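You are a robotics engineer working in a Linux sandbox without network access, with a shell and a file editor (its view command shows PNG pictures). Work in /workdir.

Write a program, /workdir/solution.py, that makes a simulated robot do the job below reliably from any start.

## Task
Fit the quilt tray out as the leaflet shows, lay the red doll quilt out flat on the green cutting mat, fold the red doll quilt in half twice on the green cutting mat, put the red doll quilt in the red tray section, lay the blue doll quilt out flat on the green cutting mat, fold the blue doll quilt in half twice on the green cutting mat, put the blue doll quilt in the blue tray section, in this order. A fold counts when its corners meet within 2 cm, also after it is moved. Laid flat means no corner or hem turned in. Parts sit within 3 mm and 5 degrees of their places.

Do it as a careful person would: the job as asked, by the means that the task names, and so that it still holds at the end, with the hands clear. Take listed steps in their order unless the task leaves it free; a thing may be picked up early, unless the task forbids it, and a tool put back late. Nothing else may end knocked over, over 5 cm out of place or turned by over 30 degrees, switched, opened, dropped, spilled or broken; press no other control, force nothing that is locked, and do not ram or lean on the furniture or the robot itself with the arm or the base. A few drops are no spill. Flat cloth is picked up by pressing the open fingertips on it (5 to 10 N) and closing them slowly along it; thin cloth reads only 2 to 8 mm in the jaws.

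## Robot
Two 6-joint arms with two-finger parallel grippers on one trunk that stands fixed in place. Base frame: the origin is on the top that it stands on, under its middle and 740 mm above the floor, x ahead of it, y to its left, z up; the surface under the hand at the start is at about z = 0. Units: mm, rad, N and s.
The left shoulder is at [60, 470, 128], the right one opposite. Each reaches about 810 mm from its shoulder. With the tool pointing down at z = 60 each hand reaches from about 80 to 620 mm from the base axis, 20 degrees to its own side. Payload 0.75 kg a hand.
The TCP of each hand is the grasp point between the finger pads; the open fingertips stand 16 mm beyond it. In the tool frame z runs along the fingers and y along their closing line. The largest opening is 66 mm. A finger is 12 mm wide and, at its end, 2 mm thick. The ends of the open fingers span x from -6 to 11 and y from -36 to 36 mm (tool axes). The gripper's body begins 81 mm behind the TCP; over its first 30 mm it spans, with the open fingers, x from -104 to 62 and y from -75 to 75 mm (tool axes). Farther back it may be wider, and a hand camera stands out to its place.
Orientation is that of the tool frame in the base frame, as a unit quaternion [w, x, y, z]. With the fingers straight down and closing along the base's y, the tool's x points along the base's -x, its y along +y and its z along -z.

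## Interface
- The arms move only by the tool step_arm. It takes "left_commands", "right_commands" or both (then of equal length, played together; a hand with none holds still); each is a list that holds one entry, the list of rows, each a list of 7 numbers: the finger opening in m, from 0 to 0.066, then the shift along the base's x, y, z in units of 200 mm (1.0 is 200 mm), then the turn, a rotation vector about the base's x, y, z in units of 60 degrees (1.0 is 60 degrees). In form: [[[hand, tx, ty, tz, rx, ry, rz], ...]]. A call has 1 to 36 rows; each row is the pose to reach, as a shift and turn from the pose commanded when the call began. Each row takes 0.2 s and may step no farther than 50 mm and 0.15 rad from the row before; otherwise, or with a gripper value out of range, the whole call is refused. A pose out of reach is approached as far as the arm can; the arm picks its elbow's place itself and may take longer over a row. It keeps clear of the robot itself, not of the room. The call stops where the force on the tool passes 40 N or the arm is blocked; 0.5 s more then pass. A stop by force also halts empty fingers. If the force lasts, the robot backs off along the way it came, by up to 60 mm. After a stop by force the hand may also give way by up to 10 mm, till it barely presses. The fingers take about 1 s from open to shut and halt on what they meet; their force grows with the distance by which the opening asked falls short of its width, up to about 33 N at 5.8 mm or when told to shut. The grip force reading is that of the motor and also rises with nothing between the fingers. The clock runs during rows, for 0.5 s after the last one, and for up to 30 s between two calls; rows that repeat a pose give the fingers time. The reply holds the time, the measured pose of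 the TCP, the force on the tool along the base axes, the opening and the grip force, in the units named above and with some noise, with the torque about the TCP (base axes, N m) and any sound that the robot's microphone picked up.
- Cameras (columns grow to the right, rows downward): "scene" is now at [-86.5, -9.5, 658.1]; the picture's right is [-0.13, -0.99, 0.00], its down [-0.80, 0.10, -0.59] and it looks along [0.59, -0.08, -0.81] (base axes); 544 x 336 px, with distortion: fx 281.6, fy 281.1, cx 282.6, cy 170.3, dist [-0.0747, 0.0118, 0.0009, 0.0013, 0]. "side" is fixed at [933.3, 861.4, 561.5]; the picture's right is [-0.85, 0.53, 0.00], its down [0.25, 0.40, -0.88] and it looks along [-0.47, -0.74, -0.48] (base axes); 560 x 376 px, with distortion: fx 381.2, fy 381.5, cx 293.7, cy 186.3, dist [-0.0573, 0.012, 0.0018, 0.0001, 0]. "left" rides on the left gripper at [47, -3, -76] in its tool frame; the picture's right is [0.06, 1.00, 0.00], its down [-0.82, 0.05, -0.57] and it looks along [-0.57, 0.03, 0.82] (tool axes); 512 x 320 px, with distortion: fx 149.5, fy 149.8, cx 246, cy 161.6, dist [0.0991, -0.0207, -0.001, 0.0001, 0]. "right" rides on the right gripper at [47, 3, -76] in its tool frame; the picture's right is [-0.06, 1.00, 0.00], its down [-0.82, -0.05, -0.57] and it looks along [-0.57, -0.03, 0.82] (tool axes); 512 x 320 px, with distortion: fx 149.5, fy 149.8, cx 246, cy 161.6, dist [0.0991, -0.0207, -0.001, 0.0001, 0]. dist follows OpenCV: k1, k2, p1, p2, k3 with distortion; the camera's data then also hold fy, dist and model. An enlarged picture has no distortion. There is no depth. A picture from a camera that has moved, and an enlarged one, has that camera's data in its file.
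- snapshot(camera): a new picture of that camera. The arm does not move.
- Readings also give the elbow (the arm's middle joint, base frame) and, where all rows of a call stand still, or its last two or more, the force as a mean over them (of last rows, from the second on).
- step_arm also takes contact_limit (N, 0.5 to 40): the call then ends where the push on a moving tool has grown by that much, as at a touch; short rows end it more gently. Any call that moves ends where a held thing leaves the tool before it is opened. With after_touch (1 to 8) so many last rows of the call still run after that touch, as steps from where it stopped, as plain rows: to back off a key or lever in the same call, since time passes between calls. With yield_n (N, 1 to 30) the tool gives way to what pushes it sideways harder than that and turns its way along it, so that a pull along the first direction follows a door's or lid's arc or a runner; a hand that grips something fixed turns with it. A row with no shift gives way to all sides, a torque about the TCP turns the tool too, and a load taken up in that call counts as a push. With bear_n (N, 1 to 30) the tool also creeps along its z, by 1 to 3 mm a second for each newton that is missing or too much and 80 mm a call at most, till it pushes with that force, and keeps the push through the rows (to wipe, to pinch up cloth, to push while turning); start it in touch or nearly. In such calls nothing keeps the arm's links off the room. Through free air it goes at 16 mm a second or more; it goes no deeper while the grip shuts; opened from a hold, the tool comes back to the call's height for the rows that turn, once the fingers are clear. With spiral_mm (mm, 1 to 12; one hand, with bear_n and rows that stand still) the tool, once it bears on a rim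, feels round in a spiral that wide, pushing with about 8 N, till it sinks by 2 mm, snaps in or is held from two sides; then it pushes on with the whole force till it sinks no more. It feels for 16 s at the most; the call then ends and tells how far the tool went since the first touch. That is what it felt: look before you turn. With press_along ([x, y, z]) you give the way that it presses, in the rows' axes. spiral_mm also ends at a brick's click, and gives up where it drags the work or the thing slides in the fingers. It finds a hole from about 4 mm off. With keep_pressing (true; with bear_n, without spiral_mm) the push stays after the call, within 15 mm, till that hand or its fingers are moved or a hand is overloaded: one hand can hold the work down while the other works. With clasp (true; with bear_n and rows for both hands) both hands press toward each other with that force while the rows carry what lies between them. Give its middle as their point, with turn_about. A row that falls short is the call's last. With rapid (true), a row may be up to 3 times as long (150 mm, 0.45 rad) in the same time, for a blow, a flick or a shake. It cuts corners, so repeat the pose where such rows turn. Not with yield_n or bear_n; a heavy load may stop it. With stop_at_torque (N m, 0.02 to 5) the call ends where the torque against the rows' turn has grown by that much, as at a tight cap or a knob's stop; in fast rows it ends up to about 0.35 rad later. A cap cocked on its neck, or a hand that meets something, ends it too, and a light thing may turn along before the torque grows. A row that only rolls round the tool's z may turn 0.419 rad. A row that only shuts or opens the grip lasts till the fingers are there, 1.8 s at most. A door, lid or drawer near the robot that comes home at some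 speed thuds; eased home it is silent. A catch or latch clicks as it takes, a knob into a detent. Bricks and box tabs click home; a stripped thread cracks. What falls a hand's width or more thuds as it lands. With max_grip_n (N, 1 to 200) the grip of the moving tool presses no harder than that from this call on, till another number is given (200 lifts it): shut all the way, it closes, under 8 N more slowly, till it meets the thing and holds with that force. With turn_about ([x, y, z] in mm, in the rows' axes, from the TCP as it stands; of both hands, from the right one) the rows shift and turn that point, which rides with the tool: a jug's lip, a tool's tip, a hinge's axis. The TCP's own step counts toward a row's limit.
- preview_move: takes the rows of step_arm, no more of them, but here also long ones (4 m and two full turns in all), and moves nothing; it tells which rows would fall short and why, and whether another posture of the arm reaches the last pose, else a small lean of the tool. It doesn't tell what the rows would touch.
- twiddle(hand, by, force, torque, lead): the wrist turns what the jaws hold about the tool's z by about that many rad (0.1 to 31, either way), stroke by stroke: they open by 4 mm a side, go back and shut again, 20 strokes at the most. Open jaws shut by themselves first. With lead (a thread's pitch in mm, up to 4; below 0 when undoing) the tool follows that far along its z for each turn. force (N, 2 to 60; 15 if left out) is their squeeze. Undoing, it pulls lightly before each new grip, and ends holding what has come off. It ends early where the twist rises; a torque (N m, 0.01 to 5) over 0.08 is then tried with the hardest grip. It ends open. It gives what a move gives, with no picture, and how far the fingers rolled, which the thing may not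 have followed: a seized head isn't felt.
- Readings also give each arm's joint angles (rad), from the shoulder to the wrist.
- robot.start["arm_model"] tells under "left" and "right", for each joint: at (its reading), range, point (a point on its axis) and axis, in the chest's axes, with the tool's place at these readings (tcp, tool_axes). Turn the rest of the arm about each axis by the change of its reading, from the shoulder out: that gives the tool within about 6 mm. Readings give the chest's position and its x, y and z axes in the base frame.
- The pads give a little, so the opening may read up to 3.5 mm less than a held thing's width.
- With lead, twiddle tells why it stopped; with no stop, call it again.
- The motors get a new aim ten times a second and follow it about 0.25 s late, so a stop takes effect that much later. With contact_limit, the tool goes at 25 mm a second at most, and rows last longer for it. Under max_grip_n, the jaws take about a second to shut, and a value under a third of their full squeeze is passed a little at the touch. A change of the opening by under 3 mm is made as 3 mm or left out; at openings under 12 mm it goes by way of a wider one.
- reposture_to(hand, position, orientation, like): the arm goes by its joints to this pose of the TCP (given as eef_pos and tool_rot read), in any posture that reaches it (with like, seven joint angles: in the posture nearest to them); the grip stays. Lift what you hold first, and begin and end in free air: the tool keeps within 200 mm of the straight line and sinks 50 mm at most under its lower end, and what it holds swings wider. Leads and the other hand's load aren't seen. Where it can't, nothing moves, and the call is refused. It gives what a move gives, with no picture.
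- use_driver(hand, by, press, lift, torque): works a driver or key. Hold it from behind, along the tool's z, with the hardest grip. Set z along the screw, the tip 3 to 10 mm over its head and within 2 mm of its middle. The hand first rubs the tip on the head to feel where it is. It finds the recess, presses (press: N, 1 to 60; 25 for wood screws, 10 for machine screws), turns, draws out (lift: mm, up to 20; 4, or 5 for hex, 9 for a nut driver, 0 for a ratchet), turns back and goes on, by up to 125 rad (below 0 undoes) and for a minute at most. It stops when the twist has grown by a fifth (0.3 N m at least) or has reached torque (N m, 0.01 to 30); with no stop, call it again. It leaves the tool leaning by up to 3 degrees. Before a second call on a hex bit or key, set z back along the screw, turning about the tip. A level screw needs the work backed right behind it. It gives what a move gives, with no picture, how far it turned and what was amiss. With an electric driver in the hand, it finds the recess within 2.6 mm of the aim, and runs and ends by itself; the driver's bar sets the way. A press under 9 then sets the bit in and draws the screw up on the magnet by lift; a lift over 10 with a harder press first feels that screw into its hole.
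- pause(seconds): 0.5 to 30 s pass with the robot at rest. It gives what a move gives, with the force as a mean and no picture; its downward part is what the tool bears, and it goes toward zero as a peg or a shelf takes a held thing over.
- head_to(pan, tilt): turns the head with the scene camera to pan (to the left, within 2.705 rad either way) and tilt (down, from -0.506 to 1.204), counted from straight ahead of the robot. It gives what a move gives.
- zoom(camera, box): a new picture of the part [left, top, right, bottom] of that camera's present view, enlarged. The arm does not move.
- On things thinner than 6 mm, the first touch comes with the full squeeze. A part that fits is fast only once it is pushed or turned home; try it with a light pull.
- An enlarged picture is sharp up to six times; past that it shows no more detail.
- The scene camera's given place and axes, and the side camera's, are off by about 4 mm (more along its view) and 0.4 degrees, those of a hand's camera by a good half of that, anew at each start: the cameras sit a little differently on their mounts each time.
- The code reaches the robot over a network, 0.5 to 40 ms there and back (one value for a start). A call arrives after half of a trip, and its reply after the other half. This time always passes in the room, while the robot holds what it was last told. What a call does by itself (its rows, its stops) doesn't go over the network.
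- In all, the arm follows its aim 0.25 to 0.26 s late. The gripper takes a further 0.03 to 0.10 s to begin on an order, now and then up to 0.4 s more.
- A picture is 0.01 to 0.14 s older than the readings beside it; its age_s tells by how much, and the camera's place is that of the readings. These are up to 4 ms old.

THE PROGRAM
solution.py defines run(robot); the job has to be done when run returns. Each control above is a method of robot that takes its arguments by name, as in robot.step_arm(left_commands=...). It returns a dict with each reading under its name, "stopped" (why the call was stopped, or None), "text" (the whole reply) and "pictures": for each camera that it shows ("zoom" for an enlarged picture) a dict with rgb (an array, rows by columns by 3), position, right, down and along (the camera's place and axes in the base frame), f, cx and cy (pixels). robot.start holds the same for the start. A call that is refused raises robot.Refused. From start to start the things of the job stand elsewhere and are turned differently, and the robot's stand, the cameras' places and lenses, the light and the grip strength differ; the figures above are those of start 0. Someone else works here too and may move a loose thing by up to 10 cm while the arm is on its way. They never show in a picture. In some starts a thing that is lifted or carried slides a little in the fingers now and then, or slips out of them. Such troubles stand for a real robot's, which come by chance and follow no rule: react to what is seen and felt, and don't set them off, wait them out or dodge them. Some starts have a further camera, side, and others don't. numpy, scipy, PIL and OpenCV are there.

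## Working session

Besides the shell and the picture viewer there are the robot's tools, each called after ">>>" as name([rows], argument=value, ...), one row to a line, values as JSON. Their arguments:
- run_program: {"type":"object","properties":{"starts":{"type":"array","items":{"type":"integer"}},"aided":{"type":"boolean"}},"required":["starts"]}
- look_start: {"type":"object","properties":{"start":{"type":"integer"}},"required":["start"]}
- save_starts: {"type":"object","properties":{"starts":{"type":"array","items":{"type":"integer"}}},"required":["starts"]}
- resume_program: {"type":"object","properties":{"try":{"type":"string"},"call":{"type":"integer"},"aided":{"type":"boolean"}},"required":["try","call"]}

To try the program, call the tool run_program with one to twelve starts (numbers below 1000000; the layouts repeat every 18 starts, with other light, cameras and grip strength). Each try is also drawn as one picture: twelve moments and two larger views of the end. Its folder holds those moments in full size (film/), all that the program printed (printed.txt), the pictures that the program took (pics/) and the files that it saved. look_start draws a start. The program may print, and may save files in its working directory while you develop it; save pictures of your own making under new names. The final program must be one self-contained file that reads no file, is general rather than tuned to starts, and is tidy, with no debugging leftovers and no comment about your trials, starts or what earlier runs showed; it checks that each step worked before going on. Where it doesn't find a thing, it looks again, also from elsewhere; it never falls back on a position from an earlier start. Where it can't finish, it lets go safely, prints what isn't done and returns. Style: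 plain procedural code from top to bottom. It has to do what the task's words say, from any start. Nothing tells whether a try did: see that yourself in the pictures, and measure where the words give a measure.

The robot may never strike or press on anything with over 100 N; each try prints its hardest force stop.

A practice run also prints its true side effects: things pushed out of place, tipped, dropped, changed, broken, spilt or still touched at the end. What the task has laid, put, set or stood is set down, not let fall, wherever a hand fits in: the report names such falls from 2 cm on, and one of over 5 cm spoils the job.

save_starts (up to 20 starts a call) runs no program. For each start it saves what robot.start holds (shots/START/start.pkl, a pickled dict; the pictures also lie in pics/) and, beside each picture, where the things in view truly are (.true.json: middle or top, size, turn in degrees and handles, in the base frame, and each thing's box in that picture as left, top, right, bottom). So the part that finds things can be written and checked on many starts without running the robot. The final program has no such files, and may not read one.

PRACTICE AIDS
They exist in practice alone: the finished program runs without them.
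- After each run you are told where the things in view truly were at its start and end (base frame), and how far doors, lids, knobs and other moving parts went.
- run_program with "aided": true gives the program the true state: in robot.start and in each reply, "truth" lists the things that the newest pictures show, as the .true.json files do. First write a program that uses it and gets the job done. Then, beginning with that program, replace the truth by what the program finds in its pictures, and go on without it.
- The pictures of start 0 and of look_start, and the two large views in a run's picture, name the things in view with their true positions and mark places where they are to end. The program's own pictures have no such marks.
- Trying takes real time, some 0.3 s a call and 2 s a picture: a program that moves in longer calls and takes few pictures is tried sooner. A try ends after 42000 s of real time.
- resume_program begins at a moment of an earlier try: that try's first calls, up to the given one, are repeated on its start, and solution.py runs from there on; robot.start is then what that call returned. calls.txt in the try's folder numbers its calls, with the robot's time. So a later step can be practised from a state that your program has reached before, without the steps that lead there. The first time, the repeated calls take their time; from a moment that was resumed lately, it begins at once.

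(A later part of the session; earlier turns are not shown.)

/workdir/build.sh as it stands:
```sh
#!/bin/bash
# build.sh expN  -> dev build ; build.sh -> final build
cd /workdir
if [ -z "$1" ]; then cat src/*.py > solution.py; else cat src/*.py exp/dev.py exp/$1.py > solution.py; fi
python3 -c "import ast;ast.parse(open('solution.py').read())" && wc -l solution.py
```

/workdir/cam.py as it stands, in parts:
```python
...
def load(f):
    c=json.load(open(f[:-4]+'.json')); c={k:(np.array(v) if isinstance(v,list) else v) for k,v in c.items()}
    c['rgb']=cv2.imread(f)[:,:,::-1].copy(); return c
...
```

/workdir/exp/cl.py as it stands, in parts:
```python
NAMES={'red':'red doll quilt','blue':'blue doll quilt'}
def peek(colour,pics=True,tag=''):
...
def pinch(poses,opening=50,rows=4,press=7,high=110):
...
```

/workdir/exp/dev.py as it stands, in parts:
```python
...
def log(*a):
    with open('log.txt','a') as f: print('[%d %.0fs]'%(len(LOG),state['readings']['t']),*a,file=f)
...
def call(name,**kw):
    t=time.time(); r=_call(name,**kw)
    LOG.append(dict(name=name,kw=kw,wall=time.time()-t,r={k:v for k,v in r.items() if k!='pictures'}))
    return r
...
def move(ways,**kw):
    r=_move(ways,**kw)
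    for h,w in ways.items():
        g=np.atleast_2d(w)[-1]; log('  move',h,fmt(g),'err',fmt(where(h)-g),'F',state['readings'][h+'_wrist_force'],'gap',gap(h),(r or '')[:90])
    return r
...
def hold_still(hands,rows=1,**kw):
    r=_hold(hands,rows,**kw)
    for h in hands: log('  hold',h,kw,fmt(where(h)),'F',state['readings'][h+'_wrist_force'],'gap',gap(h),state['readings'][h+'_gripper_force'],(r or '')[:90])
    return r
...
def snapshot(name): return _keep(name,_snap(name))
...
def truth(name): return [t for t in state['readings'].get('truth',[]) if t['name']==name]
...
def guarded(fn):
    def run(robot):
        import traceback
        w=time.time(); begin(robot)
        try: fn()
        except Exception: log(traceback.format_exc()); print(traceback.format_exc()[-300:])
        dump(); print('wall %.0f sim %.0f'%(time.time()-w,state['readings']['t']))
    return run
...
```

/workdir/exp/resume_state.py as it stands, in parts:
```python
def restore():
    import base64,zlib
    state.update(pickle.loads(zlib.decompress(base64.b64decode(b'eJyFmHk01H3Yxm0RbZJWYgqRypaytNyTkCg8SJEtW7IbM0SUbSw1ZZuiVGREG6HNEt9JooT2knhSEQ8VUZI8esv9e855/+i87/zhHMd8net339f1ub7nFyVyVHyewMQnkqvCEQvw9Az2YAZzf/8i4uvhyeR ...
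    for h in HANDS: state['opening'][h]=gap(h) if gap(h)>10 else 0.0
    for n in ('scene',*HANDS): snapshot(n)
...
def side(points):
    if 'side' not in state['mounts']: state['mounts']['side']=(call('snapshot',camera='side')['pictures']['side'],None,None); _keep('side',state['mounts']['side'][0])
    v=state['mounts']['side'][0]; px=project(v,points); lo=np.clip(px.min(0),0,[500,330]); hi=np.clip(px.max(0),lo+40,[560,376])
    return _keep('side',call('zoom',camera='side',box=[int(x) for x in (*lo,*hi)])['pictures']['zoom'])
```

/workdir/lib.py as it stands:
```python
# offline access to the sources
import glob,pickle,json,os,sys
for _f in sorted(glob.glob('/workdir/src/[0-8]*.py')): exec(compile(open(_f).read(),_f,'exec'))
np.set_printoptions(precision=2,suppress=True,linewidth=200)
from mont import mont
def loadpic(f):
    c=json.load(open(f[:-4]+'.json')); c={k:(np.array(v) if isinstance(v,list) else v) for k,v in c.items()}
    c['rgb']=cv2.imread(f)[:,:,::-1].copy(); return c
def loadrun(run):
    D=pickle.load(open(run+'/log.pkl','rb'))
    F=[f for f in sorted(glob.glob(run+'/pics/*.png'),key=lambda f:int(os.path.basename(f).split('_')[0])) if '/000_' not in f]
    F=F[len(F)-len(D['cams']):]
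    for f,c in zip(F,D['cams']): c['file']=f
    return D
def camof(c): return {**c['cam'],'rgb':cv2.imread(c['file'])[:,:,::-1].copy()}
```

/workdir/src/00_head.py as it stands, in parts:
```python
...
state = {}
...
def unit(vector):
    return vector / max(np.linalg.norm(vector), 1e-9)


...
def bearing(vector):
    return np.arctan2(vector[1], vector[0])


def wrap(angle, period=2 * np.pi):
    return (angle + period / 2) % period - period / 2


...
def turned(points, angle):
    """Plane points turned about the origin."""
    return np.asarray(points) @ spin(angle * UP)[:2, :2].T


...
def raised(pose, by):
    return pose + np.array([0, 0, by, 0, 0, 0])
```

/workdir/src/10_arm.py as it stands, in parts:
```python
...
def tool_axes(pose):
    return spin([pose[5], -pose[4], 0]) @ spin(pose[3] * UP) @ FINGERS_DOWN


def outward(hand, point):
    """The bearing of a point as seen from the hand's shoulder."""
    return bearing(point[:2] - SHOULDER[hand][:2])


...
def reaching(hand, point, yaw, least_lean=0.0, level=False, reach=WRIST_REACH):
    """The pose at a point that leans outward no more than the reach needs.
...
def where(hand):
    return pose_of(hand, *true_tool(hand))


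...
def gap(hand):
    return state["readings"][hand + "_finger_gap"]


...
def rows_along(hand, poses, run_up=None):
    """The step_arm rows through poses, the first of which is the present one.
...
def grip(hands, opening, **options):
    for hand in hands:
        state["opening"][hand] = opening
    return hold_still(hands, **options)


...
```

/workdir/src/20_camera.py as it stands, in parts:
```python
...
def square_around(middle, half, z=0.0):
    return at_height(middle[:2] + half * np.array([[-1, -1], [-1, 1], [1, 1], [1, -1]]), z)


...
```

View /workdir/tmp/m.png

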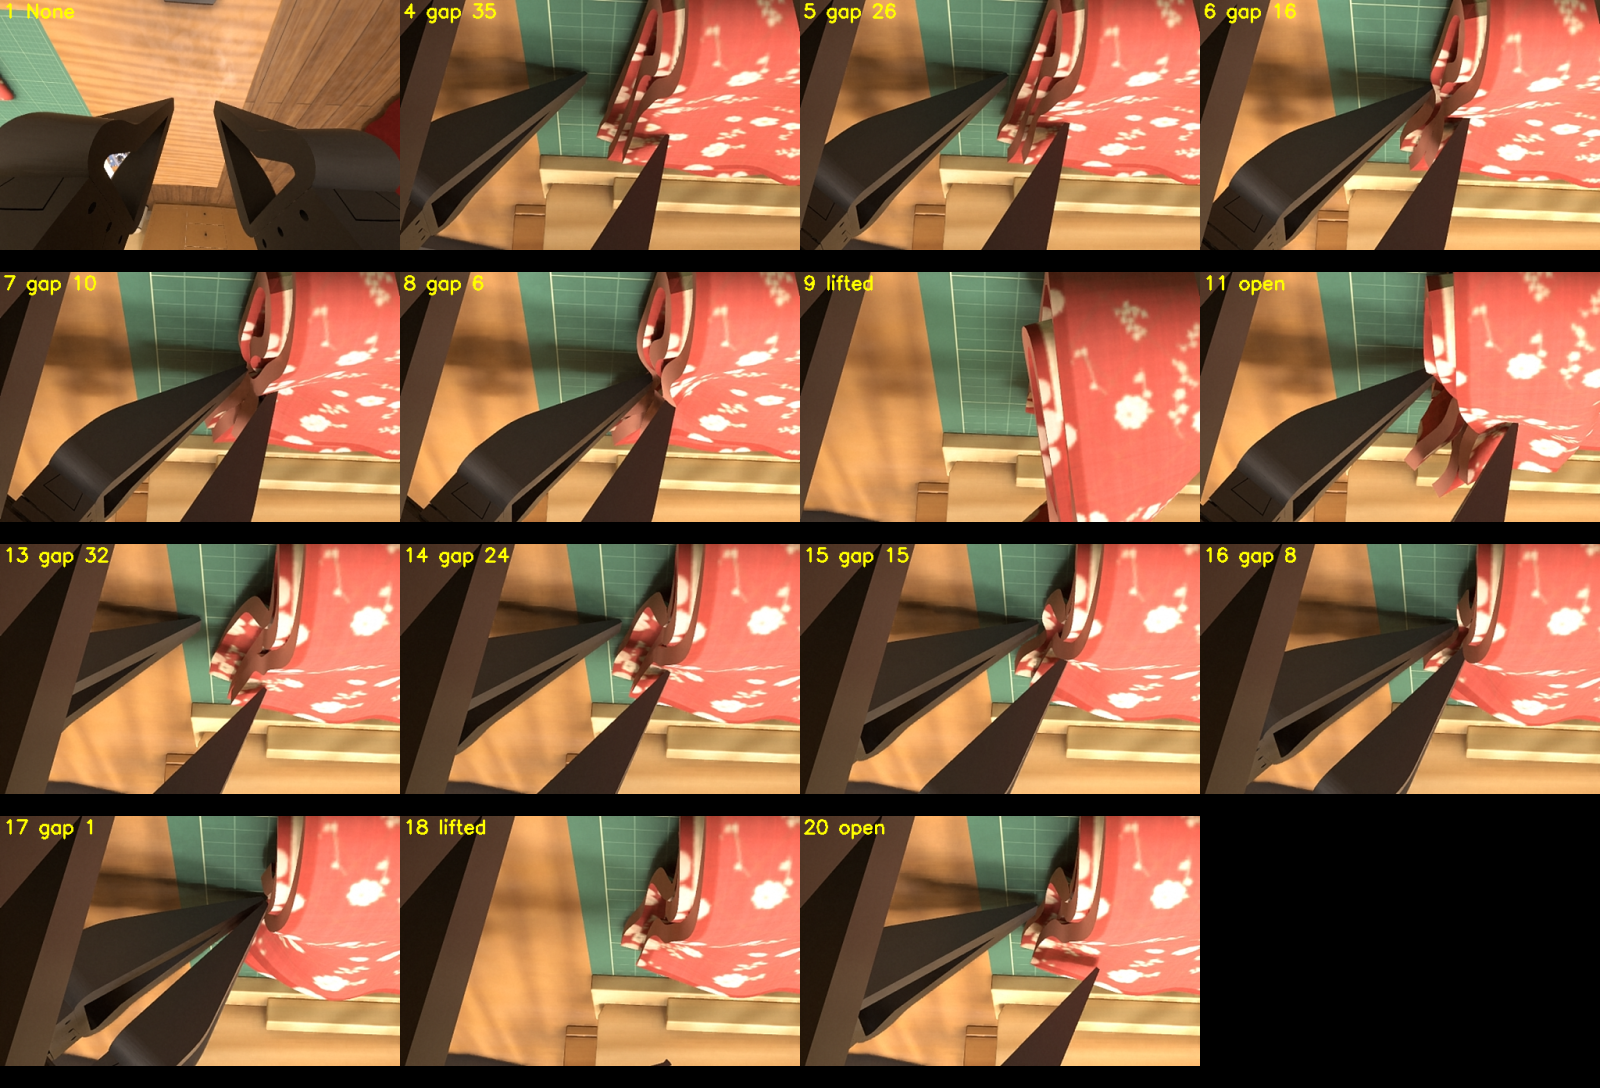

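```bash
cd /workdir; python3 - <<'E'
import pickle
d=pickle.load(open('runs/017_start0/log.pkl','rb'))
for c in d['cams'][2:4]:
    for t in c['truth'] or []:
        if 'red doll' in t['name']: print(t)
print(d['state']['mat'],d['state'].get('off'))
E
cat show.py; python3 show.py runs/017_start0 scene 0 80 3
```

```text
{'name': 'red doll quilt', 'centre': [293.0, -42.0, 13.0], 'corners': [[237.0, 37.0, 24.0], [221.0, -112.0, 14.0], [352.0, -121.0, 4.0], [368.0, 19.0, 3.0]], 'top_z': 40.0, 'own_corners': [[228.0, -110.0, 3.0], [226.0, -94.0, 21.0], [221.0, -112.0, 14.0], [216.0, -106.0, 7.0]], 'lies_open': 0.27}
{'name': 'red doll quilt', 'centre': [293.0, -42.0, 13.0], 'corners': [[237.0, 37.0, 24.0], [221.0, -112.0, 14.0], [352.0, -121.0, 4.0], [368.0, 19.0, 3.0]], 'top_z': 40.0, 'own_corners': [[228.0, -110.0, 3.0], [226.0, -94.0, 21.0], [221.0, -112.0, 14.0], [216.0, -106.0, 7.0]], 'lies_open': 0.27}
[3.78276023e+02 6.35418062e-01 1.05841151e-02] [-1.72397712  0.63541806]
# show.py run [names] [first last] : montage of a run's pictures, labelled by tag
import sys
from lib import *
run=sys.argv[1]; names=sys.argv[2].split(',') if len(sys.argv)>2 else None
lo,hi=(int(sys.argv[3]),int(sys.argv[4])) if len(sys.argv)>4 else (17,999)
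cols=int(sys.argv[5]) if len(sys.argv)>5 else 4
D=loadrun(run); ims=[]
for k,c in enumerate(D['cams']):
    if lo<=k<=hi and (names is None or names==['all'] or c['name'] in names):
        im=cv2.imread(c['file']); cv2.putText(im,'%d %s'%(k,c['tag']),(4,22),0,0.8,(0,255,255),2); ims.append(im)
mont('tmp/m.png',ims,cols,1600//cols,int(1600//cols*0.68)); print(len(ims))
6
```

```bash
cd /workdir && cat > exp/e11_.py <<'E'
def pack(tag,pics=True):
    C=peek('red',pics,tag); q=truth(NAMES['red'])[0]; B=np.array(q['corners'])[:,:2]+state['off']
    o=np.argsort(-B[:,1]); F=B[o[:2]].mean(0); R=B[o[2:]].mean(0); u=unit(R-F); n=turned(u,np.pi/2)
    d=C[:,:2]-C[0,:2]; log('REL',tag,'along',(d@u)[[3,2,1]],'across',(d@n)[[3,2,1]],'len',np.linalg.norm(R-F))
    return F,u
def scoop3(h,edge,u,lean,bite,w,press=4,steps=6,rise=0,high=70):
    yaw=outward(h,edge)+wrap(bearing(u)+np.pi/2-outward(h,edge),np.pi)
    p=np.r_[edge+u*(bite-w/2*np.cos(lean)),w/2*np.sin(lean),yaw,u*lean]
    state['opening'][h]=w
    move({h:[raised(where(h),max(0,high-where(h)[2])),raised(p,high),raised(p,30)]})
    move({h:raised(p,7)},step=12,rest=1)
    hold_still([h],8,bear_n=press,press_along=[0,0,-1])
    def outer(): q=where(h); return np.r_[(q[:2]-edge)@u-gap(h)/2*np.cos(lean),q[2]-gap(h)/2*np.sin(lean)]
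    log('  outer',outer()); side(square_around(edge,60,10))
    rows=[[w*(1-f)/1000,*(u*f*w/2*np.cos(lean)/200),-f*(w/2*np.sin(lean)-rise)/200,0,0,0] for f in np.linspace(0,1,11)[1:]]
    r=call('step_arm',**{h+'_commands':[rows+[rows[-1]]]}); state['opening'][h]=0
    log('  closed gap',gap(h),'outer',outer(),state['readings'][h+'_wrist_force'],r['stopped'])
    if r['stopped']: hold_still([h],2)
    side(square_around(edge,60,10))
    return np.r_[edge+u*bite,0,yaw,u*lean]
def main():
    restore(); h='left'; F,u=pack('start'); F0,u0=F,u
    for lean,bite,w,rise in ((0.7,26,48,3),(0.45,30,46,3),(0.7,36,60,3)):
        G=scoop3(h,F,u,lean,bite,w,rise=rise); pack('pinched',False); yaw=G[3]; p=G[:2]
        move({h:[np.r_[p+u*s,z,yaw,u*l] for s,z,l in ((0,40,lean),(25,100,0.4),(60,150,0.2),(80,200,0.2))]},step=20,rest=3); peek('red',tag='hang'); log('gap',gap(h))
        p=F0+u0*bite; yaw+=wrap(bearing(u0)-bearing(u)); u=u0
        move({h:[np.r_[p+u*s,z,yaw,u*l] for s,z,l in ((150,190,0.2),(150,150,0.2),(120,125,0.4),(60,85,0.6),(15,40,0.7),(0,18,0.7))]},step=18,rest=1); pack('down',False)
        grip([h],w); pack('open',False)
        move({h:[np.r_[where(h)[:3]-70*tool_axes(where(h))[:,2],where(h)[3:]]]},step=15); F,u=pack('back')
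run=guarded(main)
E
cat > mk.sh <<'E'
#!/bin/bash
cd /workdir; cat exp/resume_state.py exp/cl.py exp/cl2.py exp/$1_.py > exp/$1.py; ./build.sh $1
E
chmod +x mk.sh; ./mk.sh e11
```

```text
1320 solution.py
```

>>> resume_program(try="runs/016_start0", call=159, aided=true)

```text
start 0: the program ran to its end; ended at 312 s after 57 calls; force stops 0; side effects: none; picture: runs/018_start0/film.png
truly, at the start (base frame, mm): oak quilt tray middle [379.0, -368.0, 25.0], turned -87.0 degrees; tray divider middle [290.0, -195.0, 36.0], turned 0.0 degrees; cedar block middle [420.0, -195.0, 24.0], turned 0.0 degrees; lavender block middle [480.0, -195.0, 24.0], turned 0.0 degrees; cedar block middle [540.0, -195.0, 24.0], turned 0.0 degrees; red doll quilt middle [298.0, 268.0, 20.0], its own corners [[296.0, 264.0, 3.0], [377.0, 326.0, 10.0], [418.0, 199.0, 22.0], [221.0, 178.0, 3.0]], 35% lying open; green cutting mat top [380.0, 0.0, 0.0], turned -90.0 degrees; red tray section top [275.0, -373.0, 6.0], turned -87.0 degrees; blue doll quilt middle [548.0, 261.0, 22.0], its own corners [[460.0, 265.0, 3.0], [576.0, 327.0, 3.0], [668.0, 245.0, 9.0], [546.0, 264.0, 74.0]], 28% lying open; blue tray section top [483.0, -362.0, 6.0], turned -87.0 degrees; fittings holder middle [375.0, -195.0, 10.0], turned -90.0 degrees
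truly, at the end (base frame, mm): oak quilt tray middle [379.0, -368.0, 25.0], turned -87.0 degrees; tray divider middle [290.0, -195.0, 36.0], turned 0.0 degrees; cedar block middle [420.0, -195.0, 24.0], turned 0.0 degrees; lavender block middle [480.0, -195.0, 24.0], turned 0.0 degrees; cedar block middle [540.0, -195.0, 24.0], turned 0.0 degrees; red doll quilt middle [281.0, -97.0, 27.0], its own corners [[212.0, -35.0, 3.0], [234.0, -136.0, 2.0], [239.0, -105.0, 3.0], [244.0, -83.0, 3.0]], 21% lying open; green cutting mat top [380.0, 0.0, 0.0], turned -90.0 degrees; red tray section top [275.0, -373.0, 6.0], turned -87.0 degrees; blue doll quilt middle [548.0, 261.0, 22.0], its own corners [[460.0, 265.0, 3.0], [576.0, 327.0, 3.0], [668.0, 245.0, 9.0], [546.0, 264.0, 74.0]], 28% lying open; blue tray section top [483.0, -362.0, 6.0], turned -87.0 degrees; fittings holder middle [375.0, -195.0, 10.0], turned -90.0 degrees; quilt tray leaflet middle [690.0, -50.0, 133.0], turned -90.0 degrees
wall 450 sim 312
```

```bash
cd /workdir && grep 'PEEK\|REL\|outer\|closed\|stopped\|gap [0-9.]*$\|Error' runs/018_start0/log.txt | grep -v 'move.*gap [0-9.]* $' | cut -c1-200; python3 show.py runs/018_start0 side 0 80 5
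```

```text
[6 263s] PEEK start [[226, -109, 3], [224, -93, 21], [219, -111, 14], [214, -105, 7]] sides [24.2 19.9 10.5 13.3] open 0.27 top 40.0 {}
[6 263s] REL start along [ -2.7   2.8 -15.7] across [-12.4  -6.7  -3.7] len 145.383114562868
[9 270s]   outer [-13.9   1.8]
[11 273s]   closed gap 8.2 outer [17.2  5.6] [-3.1, 7.6, 9.5] None
[13 273s] PEEK pinched [[227, -114, 3], [223, -96, 21], [220, -116, 14], [216, -110, 7]] sides [25.8 21.4 10.  12.4] open 0.26 top 38.0 {}
[13 273s] REL pinched along [ -2.7   2.8 -17.4] across [-11.4  -6.7  -6.1] len 146.0522166897853
[16 275s] PEEK hang [[235, -47, 15], [230, -76, 50], [243, -73, 12], [238, -62, 13]] sides [45.7 40.3 12.1 15.4] open 0.1 top 179.0 {}
[16 275s] gap 6.5
[18 276s] PEEK down [[233, -53, 15], [228, -82, 51], [239, -82, 13], [235, -70, 14]] sides [46.5 39.6 12.7 17.1] open 0.11 top 179.0 {}
[18 276s] REL down along [16.9 28.8 29.1] across [ 2.5  6.9 -4.1] len 67.02984409947558
[20 278s] PEEK open [[231, -46, 3], [225, -103, 7], [241, -86, 3], [233, -63, 7]] sides [57.5 23.7 24.7 17.6] open 0.25 top 50.0 {}
[20 278s] REL open along [17.1 41.1 55.2] across [ -0.9   3.1 -15.5] len 136.94524453225822
[23 279s] PEEK back [[231, -46, 3], [225, -103, 7], [241, -86, 3], [233, -63, 7]] sides [57.5 23.7 24.7 17.6] open 0.25 top 50.0 {}
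[23 279s] REL back along [17.1 41.1 55.2] across [ -0.9   3.1 -15.5] len 136.94524453225822
[26 285s]   outer [-7.4  0.9]
[28 288s]   closed gap 9.7 outer [30.7  7.6] [-3.9, 6.8, 6.8] None
[30 288s] PEEK pinched [[235, -49, 3], [227, -106, 5], [242, -89, 3], [236, -68, 6]] sides [57.6 22.8 22.  19.3] open 0.24 top 57.0 {}
[30 288s] REL pinched along [19.  40.6 55.6] across [ -1.3   2.1 -14.8] len 136.99726274637752
[33 290s] PEEK hang [[226, -51, 80], [224, -99, 21], [235, -88, 3], [227, -77, 58]] sides [76.1 23.8 56.7 34.1] open 0.11 top 188.0 {}
[33 290s] gap 8.5
[35 291s] PEEK down [[225, -55, 80], [225, -104, 22], [235, -94, 3], [226, -81, 60]] sides [75.9 23.7 59.2 32.8] open 0.11 top 189.0 {}
[35 291s] REL down along [25.4 40.3 47.4] across [ -5.5  -0.1 -12.2] len 66.0927378764112
[37 292s] PEEK open [[207, -54, 3], [224, -123, 3], [237, -96, 2], [223, -68, 5]] sides [71.1 30.  31.4 21.4] open 0.24 top 43.0 {}
[37 292s] REL open along [20.1 51.4 68.3] across [  6.9   5.1 -19.6] len 117.58507558359608
[40 293s] PEEK back [[207, -54, 3], [224, -123, 3], [237, -96, 2], [223, -68, 5]] sides [71.1 30.  31.4 21.4] open 0.24 top 43.0 {}
[40 293s] REL back along [20.1 51.4 68.3] across [  6.9   5.1 -19.6] len 117.58507558359608
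[43 303s]   outer [-10.8   1.5]
[45 307s]   closed gap 11.1 outer [31.4  5.3] [-2.8, 5.2, 10.1] None
[47 307s] PEEK pinched [[211, -69, 3], [229, -130, 3], [240, -103, 3], [228, -86, 10]] sides [63.6 29.2 22.  25. ] open 0.22 top 41.0 {}
[47 307s] REL pinched along [23.6 44.4 60.5] across [  4.4   4.7 -19.6] len 117.60633486339077
[50 309s] PEEK hang [[237, -94, 117], [226, -134, 3], [235, -102, 3], [241, -104, 102]] sides [121.3  33.2  99.2  18.5] open 0.12 top 175.0 {}
[50 309s] gap 9.5
[52 310s] PEEK down [[237, -93, 117], [226, -134, 3], [235, -102, 3], [241, -103, 102]] sides [121.6  33.2  99.2  18.5] open 0.11 top 175.0 {}
[52 310s] REL down along [10.8  7.5 33.5] across [ -0.2  -5.3 -26.1] len 65.6543981771214
[54 311s] PEEK open [[210, -34, 3], [232, -135, 2], [237, -104, 3], [242, -82, 3]] sides [103.4  31.4  22.6  57.7] open 0.21 top 72.0 {}
[54 311s] REL open along [ 55.8  75.  102.6] across [ 14.6   2.7 -12.2] len 114.79764805953127
[57 312s] PEEK back [[210, -34, 3], [232, -135, 2], [237, -104, 3], [242, -82, 3]] sides [103.4  31.4  22.6  57.7] open 0.21 top 72.0 {}
[57 312s] REL back along [ 55.8  75.  102.6] across [ 14.6   2.7 -12.2] len 114.79764805953127
14
```

```bash
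cd /workdir && grep 'move' runs/018_start0/log.txt | cut -c1-260 | sed -n 3,7p; python3 - <<'E'
import pickle
d=pickle.load(open('runs/018_start0/log.pkl','rb'))
for i in (10,13,16):
    l=d['log'][i]; print(i,l['name'],l['r']['stopped'],l['r']['text'][:700])
E
```

```text
[14 275s]   move left (289.1 -76.7 200.0 | -6.3 -1.3 -11.4) err (2.3 5.9 -34.7 | -0.8 -0.4 0.3) F [-3.6, 7.8, -1.8] gap 6.5 
[17 276s]   move left (297.9 2.8 18.0 | -6.3 -4.4 -39.9) err (-6.5 -73.8 147.6 | -0.8 2.7 28.8) F [-2.5, 6.4, -2.0] gap 6.5 
[21 279s]   move left (293.8 -57.4 237.6 | -7.2 -1.5 -11.3) err (-1.8 -13.7 -68.6 | 0.0 0.0 0.0) F [1.4, -0.6, -0.7] gap 48.3 
[24 281s]   move left (270.8 15.5 40.0 | 9.7 4.3 -25.4) err (-4.9 4.7 12.0 | -0.1 0.7 -0.4) F [0.1, -1.3, 3.0] gap 45.2 
[25 283s]   move left (270.8 15.5 17.0 | 9.7 4.3 -25.4) err (0.1 -1.6 -3.6 | 0.1 0.2 0.4) F [-3.2, 5.4, 2.5] gap 45.2 
10 step_arm None t: 272.9
left_eef_pos: [299.0, 18.0, 23.0]
left_tool_rot: [-0.026, 0.036, 0.937, -0.346]
left_wrist_force: [-3.1, 7.6, 9.5]
left_torque: [-0.04, 0.1, -0.15]
left_finger_gap: 8.2
left_gripper_force: 22.7
left_joint angles: [0.904, 0.452, 0.0, 1.836, 1.042, 0.56, -0.003]
left_elbow: [174.1, 325.0, 372.1]
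right_eef_pos: [241.5, -492.6, 225.6]
right_tool_rot: [0.016, 0.035, 0.998, -0.04]
right_wrist_force: [0.4, -0.4, 0.3]
right_torque: [0.04, -0.02, -0.01]
right_finger_gap: 24.3
right_gripper_force: 0.1
right_joint angles: [-0.038, -0.613, 0.0, 2.128, -0.079, 1.595, 0.028]
right_elbow: [-63.1, -465.1, 408.1]
left joints allow a turn about the tool's z of: [2.967, -2.967]
chest position: [-0.1, 
13 step_arm None t: 275.4
left_eef_pos: [288.7, -67.8, 184.4]
left_tool_rot: [-0.015, 0.054, 0.993, -0.105]
left_wrist_force: [-3.6, 7.8, -1.8]
left_torque: [-0.26, 0.02, -0.02]
left_finger_gap: 6.5
left_gripper_force: 17.6
left_joint angles: [1.126, 0.899, 0.0, 0.29, 0.131, 1.78, 1.054]
left_elbow: [177.1, 225.0, 268.0]
left hand out of reach, approached as far as the arm can: row 10 (row 10: the arm is stretched; short by 13.0 mm and 0.0 rad)
right_eef_pos: [241.5, -492.6, 225.6]
right_tool_rot: [0.016, 0.035, 0.998, -0.04]
right_wrist_force: [0.6, 0.3, 0.4]
right_torque: [-0.02, -0.03, 0.01]
right_finger_gap: 24.3
right_gripper_force: 0.2
right_joint angles: [-0.038, -0.613, 0.0, 2.128, -0.079, 1.595, 0.0
16 step_arm None t: 276.2
left_eef_pos: [288.7, -68.0, 184.7]
left_tool_rot: [-0.015, 0.054, 0.993, -0.105]
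left_wrist_force: [-2.5, 6.4, -2.0]
left_torque: [-0.27, -0.02, 0.01]
left_finger_gap: 6.5
left_gripper_force: 17.0
left_joint angles: [1.126, 0.901, 0.0, 0.288, 0.131, 1.782, 1.054]
left_elbow: [177.0, 224.1, 268.0]
left hand out of reach, approached as far as the arm can: row 1 (row 1: the arm is stretched; short by 17.0 mm and 0.0 rad)
right_eef_pos: [241.5, -492.6, 225.6]
right_tool_rot: [0.016, 0.035, 0.998, -0.04]
right_wrist_force: [-0.1, 0.2, 0.1]
right_torque: [0.04, -0.04, 0.0]
right_finger_gap: 24.3
right_gripper_force: 0.0
right_joint angles: [-0.038, -0.613, 0.0, 2.128, -0.079, 1.595, 0.02
```

View /workdir/tmp/m.png

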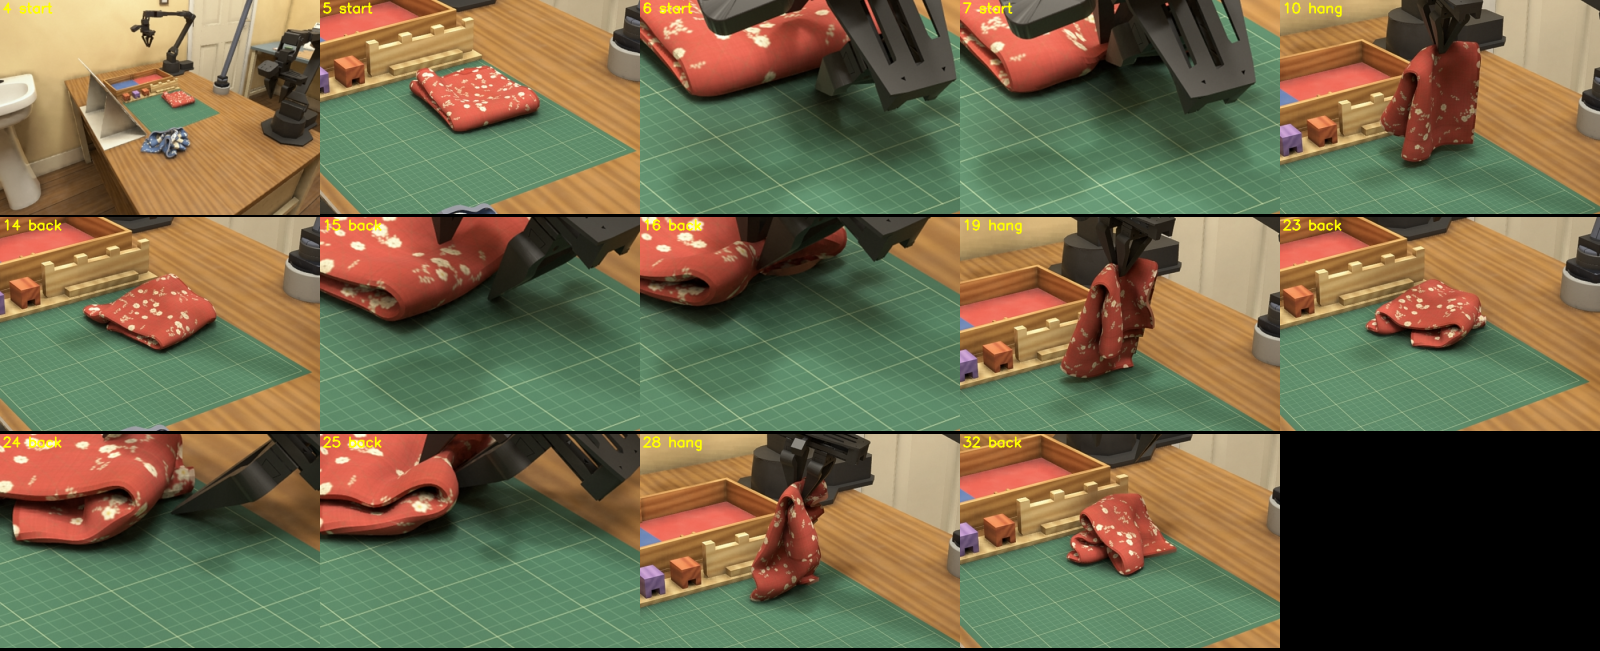

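```bash
cd /workdir; python3 - <<'E'
s=open('exp/e11_.py').read()
s=s.replace("F0,u0=F,u","F0,u0=F+[0,140],u")
s=s.replace("move({h:[np.r_[p+u*s,z,yaw,u*l] for s,z,l in ((0,40,lean),(25,100,0.4),(60,150,0.2),(80,200,0.2))]},step=20,rest=3)","move({h:[reaching(h,np.r_[p+u*s,z],yaw,l) for s,z,l in ((0,40,lean),(15,100,0.4),(20,150,0.3),(20,200,0.3))]},step=20,rest=3)")
s=s.replace("(150,190,0.2),(150,150,0.2),(120,125,0.4)","(150,190,0.4),(150,150,0.4),(120,125,0.45)")
open('exp/e11_.py','w').write(s)
E
./mk.sh e11
```

```text
1320 solution.py
```

>>> resume_program(try="runs/016_start0", call=159, aided=true)

```text
start 0: the program ran to its end; ended at 321 s after 57 calls; force stops 0; side effects: none; picture: runs/019_start0/film.png
truly, at the start (base frame, mm): oak quilt tray middle [379.0, -368.0, 25.0], turned -87.0 degrees; tray divider middle [290.0, -195.0, 36.0], turned 0.0 degrees; cedar block middle [420.0, -195.0, 24.0], turned 0.0 degrees; lavender block middle [480.0, -195.0, 24.0], turned 0.0 degrees; cedar block middle [540.0, -195.0, 24.0], turned 0.0 degrees; red doll quilt middle [298.0, 268.0, 20.0], its own corners [[296.0, 264.0, 3.0], [377.0, 326.0, 10.0], [418.0, 199.0, 22.0], [221.0, 178.0, 3.0]], 35% lying open; green cutting mat top [380.0, 0.0, 0.0], turned -90.0 degrees; red tray section top [275.0, -373.0, 6.0], turned -87.0 degrees; blue doll quilt middle [548.0, 261.0, 22.0], its own corners [[460.0, 265.0, 3.0], [576.0, 327.0, 3.0], [668.0, 245.0, 9.0], [546.0, 264.0, 74.0]], 28% lying open; blue tray section top [483.0, -362.0, 6.0], turned -87.0 degrees; fittings holder middle [375.0, -195.0, 10.0], turned -90.0 degrees
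truly, at the end (base frame, mm): oak quilt tray middle [379.0, -368.0, 25.0], turned -87.0 degrees; tray divider middle [290.0, -195.0, 36.0], turned 0.0 degrees; cedar block middle [420.0, -195.0, 24.0], turned 0.0 degrees; lavender block middle [480.0, -195.0, 24.0], turned 0.0 degrees; cedar block middle [540.0, -195.0, 24.0], turned 0.0 degrees; red doll quilt middle [287.0, 82.0, 14.0], its own corners [[207.0, 31.0, 3.0], [214.0, 42.0, 20.0], [221.0, 5.0, 10.0], [215.0, 17.0, 9.0]], 27% lying open; green cutting mat top [380.0, 0.0, 0.0], turned -90.0 degrees; red tray section top [275.0, -373.0, 6.0], turned -87.0 degrees; blue doll quilt middle [548.0, 261.0, 22.0], its own corners [[460.0, 265.0, 3.0], [576.0, 327.0, 3.0], [668.0, 245.0, 9.0], [546.0, 264.0, 74.0]], 28% lying open; blue tray section top [483.0, -362.0, 6.0], turned -87.0 degrees; fittings holder middle [375.0, -195.0, 10.0], turned -90.0 degrees
wall 620 sim 321
```

```bash
cd /workdir && grep 'PEEK hang\|REL\|closed\|stopped\|Error' runs/019_start0/log.txt | cut -c1-200; python3 show.py runs/019_start0 side 5 80 4
```

```text
[6 263s] REL start along [ -2.7   2.8 -15.7] across [-12.4  -6.7  -3.7] len 145.383114562868
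[11 273s]   closed gap 8.3 outer [17.1  5.5] [-3.2, 7.6, 9.5] None
[13 273s] REL pinched along [ -2.5   2.8 -18.4] across [-12.4  -6.7  -6.2] len 146.0522166897853
[16 276s] PEEK hang [[255, -12, 39], [242, -35, 80], [258, -36, 42], [254, -25, 42]] sides [48.8 41.2 11.7 13.4] open 0.11 top 209.0 {}
[18 280s] REL down along [ 11.6  20.2 -16.1] across [ 6.7 14.2  2.1] len 151.7382614899749
[20 282s] REL open along [ 11.6  20.2 -15.2] across [ 6.7 14.2  2.1] len 151.76709129452274
[23 283s] REL back along [ 11.6  20.2 -15.2] across [ 6.7 14.2  2.1] len 151.76709129452274
[28 291s]   closed gap 8.2 outer [19.9  6. ] [-3.3, 7.5, 12.1] None
[30 291s] REL pinched along [ 10.4  18.8 -17.2] across [ 7.  14.7  1.5] len 151.60227570851302
[33 294s] PEEK hang [[253, 108, 50], [248, 87, 86], [260, 84, 50], [251, 96, 52]] sides [42.  38.1 15.1 12.3] open 0.11 top 220.0 {}
[35 299s] REL down along [ 14.9  24.7 -10.6] across [ 1.8 14.8  2.1] len 144.94309228107423
[37 300s] REL open along [ 14.9  24.  -10.4] across [ 1.6 13.4  1.2] len 146.24038429927623
[40 302s] REL back along [ 14.9  24.  -10.4] across [ 1.6 13.4  1.2] len 146.24038429927623
[45 309s]   closed gap 8.0 outer [28.1  5.4] [-3.9, 6.8, 11.6] None
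[47 309s] REL pinched along [ 14.7  22.4 -11.2] across [ 3.  14.9 -0.3] len 147.58133350800162
[50 313s] PEEK hang [[251, 120, 55], [246, 98, 89], [265, 93, 51], [256, 106, 51]] sides [40.8 42.8 15.8 15.4] open 0.11 top 222.0 {}
[52 318s] REL down along [ 12.7  23.8 -13. ] across [ 9.9 17.5  6.2] len 149.97749831224684
[54 319s] REL open along [ 12.9  24.1 -11.8] across [ 9.7 17.1  5.6] len 151.13652768275443
[57 321s] REL back along [ 12.9  24.1 -11.8] across [ 9.7 17.1  5.6] len 151.13652768275443
13
```

View /workdir/tmp/m.png

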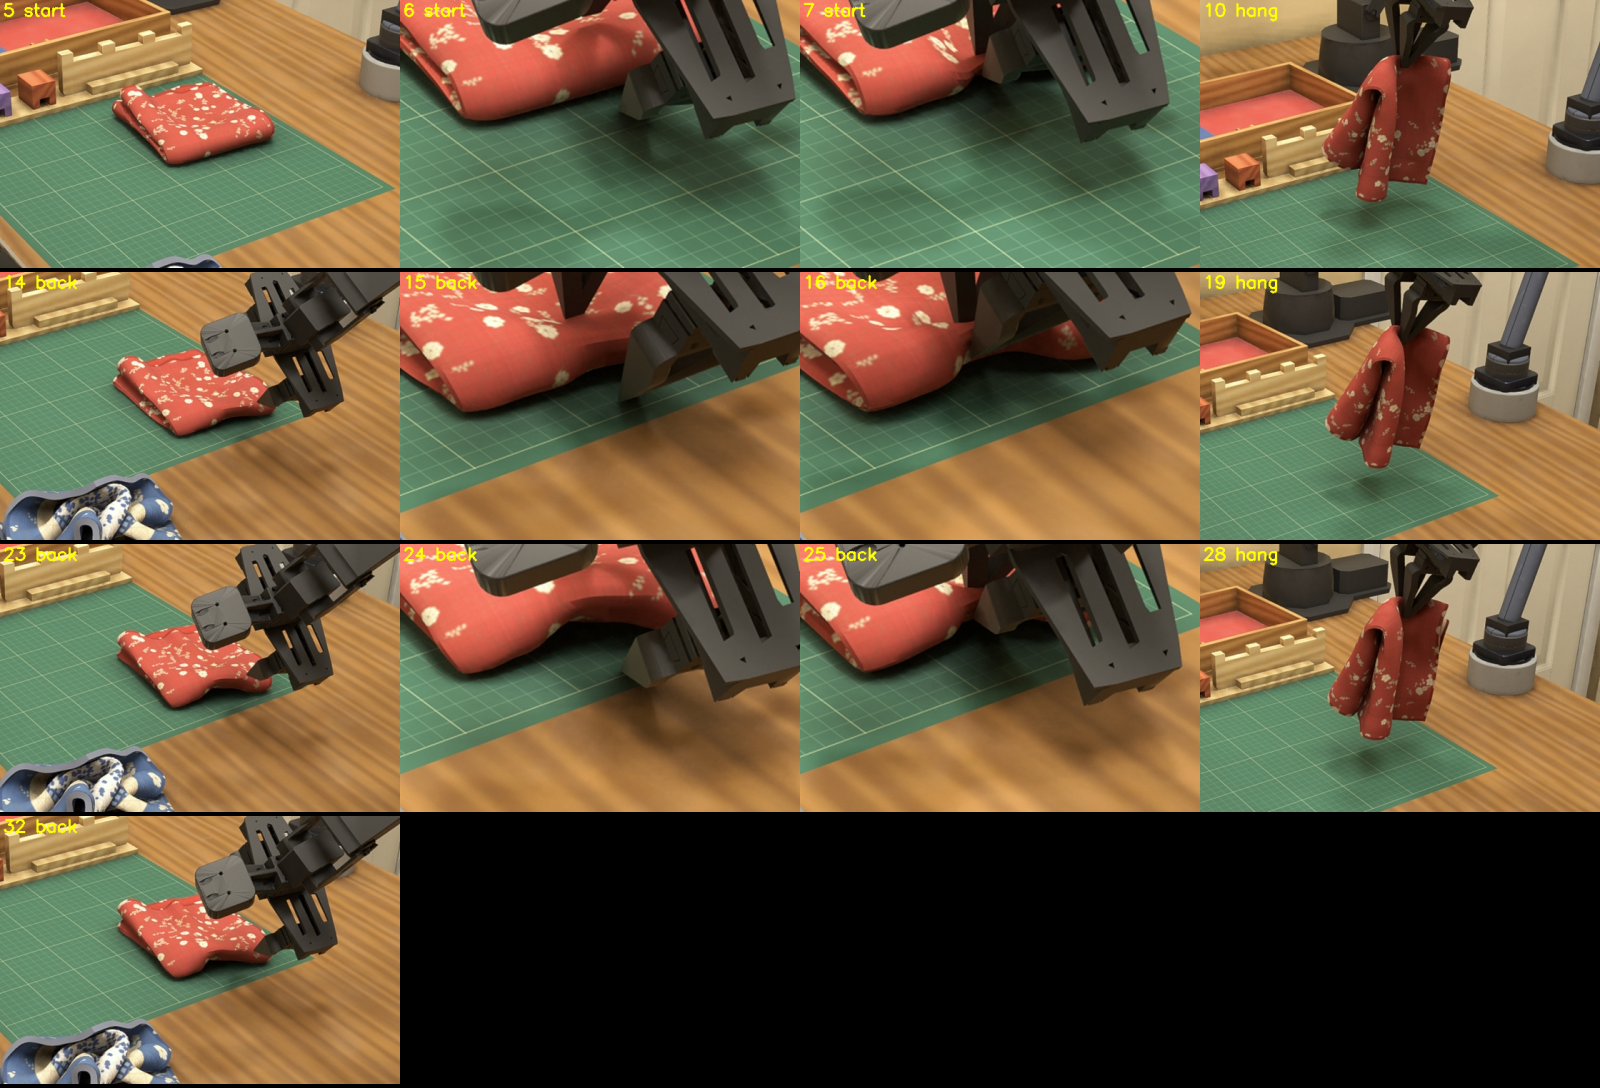

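```bash
cd /workdir; cat > exp/cl3.py <<'E'
def pack(tag,pics=True,u=None):
    C=peek('red',pics,tag); q=truth(NAMES['red'])[0]; B=np.array(q['corners'])[:,:2]+state['off']
    o=np.argsort(-B[:,1]); F=B[o[:2]].mean(0); R=B[o[2:]].mean(0); u=unit(R-F); n=turned(u,np.pi/2)
    d=C[:,:2]-C[0,:2]; log('REL',tag,'along',(d@u)[[3,2,1]],'across',(d@n)[[3,2,1]],'len %.0f'%np.linalg.norm(R-F),'SPREAD %.0f'%max(np.linalg.norm(a-b) for a in d for b in d))
    return F,u,n,C
def scoop4(h,edge,u,bite,w,pin=18,most=0.8,press=4,high=70,steps=12):
    yaw=outward(h,edge)+wrap(bearing(u)+np.pi/2-outward(h,edge),np.pi)
    def at(w):
        l=min(most,np.arcsin(min(1,pin/max(w,1)))); return np.r_[edge+u*(bite-w/2*np.cos(l)),w/2*np.sin(l),yaw,u*l]
    p=at(w); state['opening'][h]=w
    move({h:[raised(where(h),max(0,high-where(h)[2])),raised(p,high),raised(p,35)]})
    move({h:raised(p,7)},step=12,rest=1)
    hold_still([h],8,bear_n=press,press_along=[0,0,-1])
    def outer(): q=where(h); l=np.hypot(*q[4:]); return np.r_[(q[:2]-edge)@u-gap(h)/2*np.cos(l),q[2]-gap(h)/2*np.sin(l)]
    log('  outer',outer()); side(square_around(edge,60,10))
    ws=np.linspace(w,12,steps+1); off=np.r_[where(h)[:3]-p[:3],0,0,0]
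    poses=[at(x)+off for x in ws]; rows=rows_along(h,poses)
    for r,x in zip(rows,ws[1:]): r[0]=x/1000
    rows+=[[0.0]+rows[-1][1:]]
    r=call('step_arm',**{h+'_commands':[rows]}); state['opening'][h]=0
    log('  closed gap',gap(h),'outer',outer(),state['readings'][h+'_wrist_force'],r['stopped'])
    if r['stopped']: hold_still([h],2)
    side(square_around(edge,60,10))
    return at(12)
def relay(h,G,u,p,w,ell=150):
    yaw=G[3]; lean=np.hypot(*G[4:])
    move({h:[reaching(h,np.r_[G[:2]+u*s,z],yaw,l) for s,z,l in ((0,40,lean),(15,100,0.4),(20,150,0.3),(20,ell+50,0.3))]},step=20,rest=3); peek('red',tag='hang'); log('gap',gap(h))
    k=ell/150
    move({h:[np.r_[p+u*s*k,z*k,yaw,u*l] for s,z,l in ((150,190,0.4),(150,150,0.4),(120,125,0.45),(60,85,0.5),(15,40,0.5),(0,22,0.5))]},step=18,rest=1); pack('down',False)
    grip([h],w); pack('open',False)
    move({h:[np.r_[where(h)[:3]-70*tool_axes(where(h))[:,2],where(h)[3:]]]},step=15); return pack('back')
E
cat > mk.sh <<'E'
#!/bin/bash
cd /workdir; cat exp/resume_state.py exp/cl.py exp/cl2.py exp/cl3.py exp/$1_.py > exp/$1.py; ./build.sh $1
E
cat > exp/e12_.py <<'E'
def main():
    restore(); h='left'; F,u,n,C=pack('start')
    G=scoop4(h,F,u,46,62); pack('pinched',False)
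    relay(h,G,u,G[:2]+[0,130],45)
run=guarded(main)
E
cat > exp/e13_.py <<'E'
def main():
    restore(); h='right'; F,u,n,C=pack('start')
    edge=C[:,:2].mean(0)-u*55
    G=scoop4(h,edge,n,40,58); pack('pinched',False)
    relay(h,G,n,G[:2]+[0,10],45,ell=120)
run=guarded(main)
E
cat > exp/e14_.py <<'E'
def main():
    restore(); h='right'; F,u,n,C=pack('start')
    d=unit(n-u); K=C[:,:2].mean(0); G=np.r_[K+d*27,0,bearing(d),0,0]
    pinch({h:G},66,6,press=4); side(square_around(K,60,10)); snapshot(h); pack('pinched',False)
    relay(h,G,d,G[:2]+[0,10],50,ell=185)
run=guarded(main)
E
./mk.sh e12
```

```text
1326 solution.py
```

>>> resume_program(try="runs/016_start0", call=159, aided=true)

```text
start 0: the program ran to its end; ended at 284 s after 23 calls; force stops 0; side effects: none; picture: runs/020_start0/film.png
truly, at the start (base frame, mm): oak quilt tray middle [379.0, -368.0, 25.0], turned -87.0 degrees; tray divider middle [290.0, -195.0, 36.0], turned 0.0 degrees; cedar block middle [420.0, -195.0, 24.0], turned 0.0 degrees; lavender block middle [480.0, -195.0, 24.0], turned 0.0 degrees; cedar block middle [540.0, -195.0, 24.0], turned 0.0 degrees; red doll quilt middle [298.0, 268.0, 20.0], its own corners [[296.0, 264.0, 3.0], [377.0, 326.0, 10.0], [418.0, 199.0, 22.0], [221.0, 178.0, 3.0]], 35% lying open; green cutting mat top [380.0, 0.0, 0.0], turned -90.0 degrees; red tray section top [275.0, -373.0, 6.0], turned -87.0 degrees; blue doll quilt middle [548.0, 261.0, 22.0], its own corners [[460.0, 265.0, 3.0], [576.0, 327.0, 3.0], [668.0, 245.0, 9.0], [546.0, 264.0, 74.0]], 28% lying open; blue tray section top [483.0, -362.0, 6.0], turned -87.0 degrees; fittings holder middle [375.0, -195.0, 10.0], turned -90.0 degrees
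truly, at the end (base frame, mm): oak quilt tray middle [379.0, -368.0, 25.0], turned -87.0 degrees; tray divider middle [290.0, -195.0, 36.0], turned 0.0 degrees; cedar block middle [420.0, -195.0, 24.0], turned 0.0 degrees; lavender block middle [480.0, -195.0, 24.0], turned 0.0 degrees; cedar block middle [540.0, -195.0, 24.0], turned 0.0 degrees; red doll quilt middle [284.0, 86.0, 13.0], its own corners [[201.0, 32.0, 3.0], [213.0, 46.0, 21.0], [209.0, 26.0, 16.0], [198.0, 29.0, 10.0]], 27% lying open; green cutting mat top [380.0, 0.0, 0.0], turned -90.0 degrees; red tray section top [275.0, -373.0, 6.0], turned -87.0 degrees; blue doll quilt middle [548.0, 261.0, 22.0], its own corners [[460.0, 265.0, 3.0], [576.0, 327.0, 3.0], [668.0, 245.0, 9.0], [546.0, 264.0, 74.0]], 28% lying open; blue tray section top [483.0, -362.0, 6.0], turned -87.0 degrees; fittings holder middle [375.0, -195.0, 10.0], turned -90.0 degrees; quilt tray leaflet middle [690.0, -50.0, 133.0], turned -90.0 degrees
wall 195 sim 284
```

```bash
cd /workdir && ./mk.sh e13
```

```text
1327 solution.py
```

>>> resume_program(try="runs/016_start0", call=159, aided=true)

```text
start 0: the program ran to its end; ended at 285 s after 24 calls; force stops 0; side effects: none; picture: runs/021_start0/film.png
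truly, at the start (base frame, mm): oak quilt tray middle [379.0, -368.0, 25.0], turned -87.0 degrees; tray divider middle [290.0, -195.0, 36.0], turned 0.0 degrees; cedar block middle [420.0, -195.0, 24.0], turned 0.0 degrees; lavender block middle [480.0, -195.0, 24.0], turned 0.0 degrees; cedar block middle [540.0, -195.0, 24.0], turned 0.0 degrees; red doll quilt middle [298.0, 268.0, 20.0], its own corners [[296.0, 264.0, 3.0], [377.0, 326.0, 10.0], [418.0, 199.0, 22.0], [221.0, 178.0, 3.0]], 35% lying open; green cutting mat top [380.0, 0.0, 0.0], turned -90.0 degrees; red tray section top [275.0, -373.0, 6.0], turned -87.0 degrees; blue doll quilt middle [548.0, 261.0, 22.0], its own corners [[460.0, 265.0, 3.0], [576.0, 327.0, 3.0], [668.0, 245.0, 9.0], [546.0, 264.0, 74.0]], 28% lying open; blue tray section top [483.0, -362.0, 6.0], turned -87.0 degrees; fittings holder middle [375.0, -195.0, 10.0], turned -90.0 degrees
truly, at the end (base frame, mm): oak quilt tray middle [379.0, -368.0, 25.0], turned -87.0 degrees; tray divider middle [290.0, -195.0, 36.0], turned 0.0 degrees; cedar block middle [420.0, -195.0, 24.0], turned 0.0 degrees; lavender block middle [480.0, -195.0, 24.0], turned 0.0 degrees; cedar block middle [540.0, -195.0, 24.0], turned 0.0 degrees; red doll quilt middle [293.0, -42.0, 13.0], its own corners [[207.0, -76.0, 3.0], [214.0, -79.0, 20.0], [212.0, -102.0, 12.0], [206.0, -96.0, 7.0]], 28% lying open; green cutting mat top [380.0, 0.0, 0.0], turned -90.0 degrees; red tray section top [275.0, -373.0, 6.0], turned -87.0 degrees; blue doll quilt middle [548.0, 261.0, 22.0], its own corners [[460.0, 265.0, 3.0], [576.0, 327.0, 3.0], [668.0, 245.0, 9.0], [546.0, 264.0, 74.0]], 28% lying open; blue tray section top [483.0, -362.0, 6.0],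 turned -87.0 degrees; fittings holder middle [375.0, -195.0, 10.0], turned -90.0 degrees
wall 282 sim 285
```

```bash
cd /workdir && ./mk.sh e14
```

```text
1327 solution.py
```

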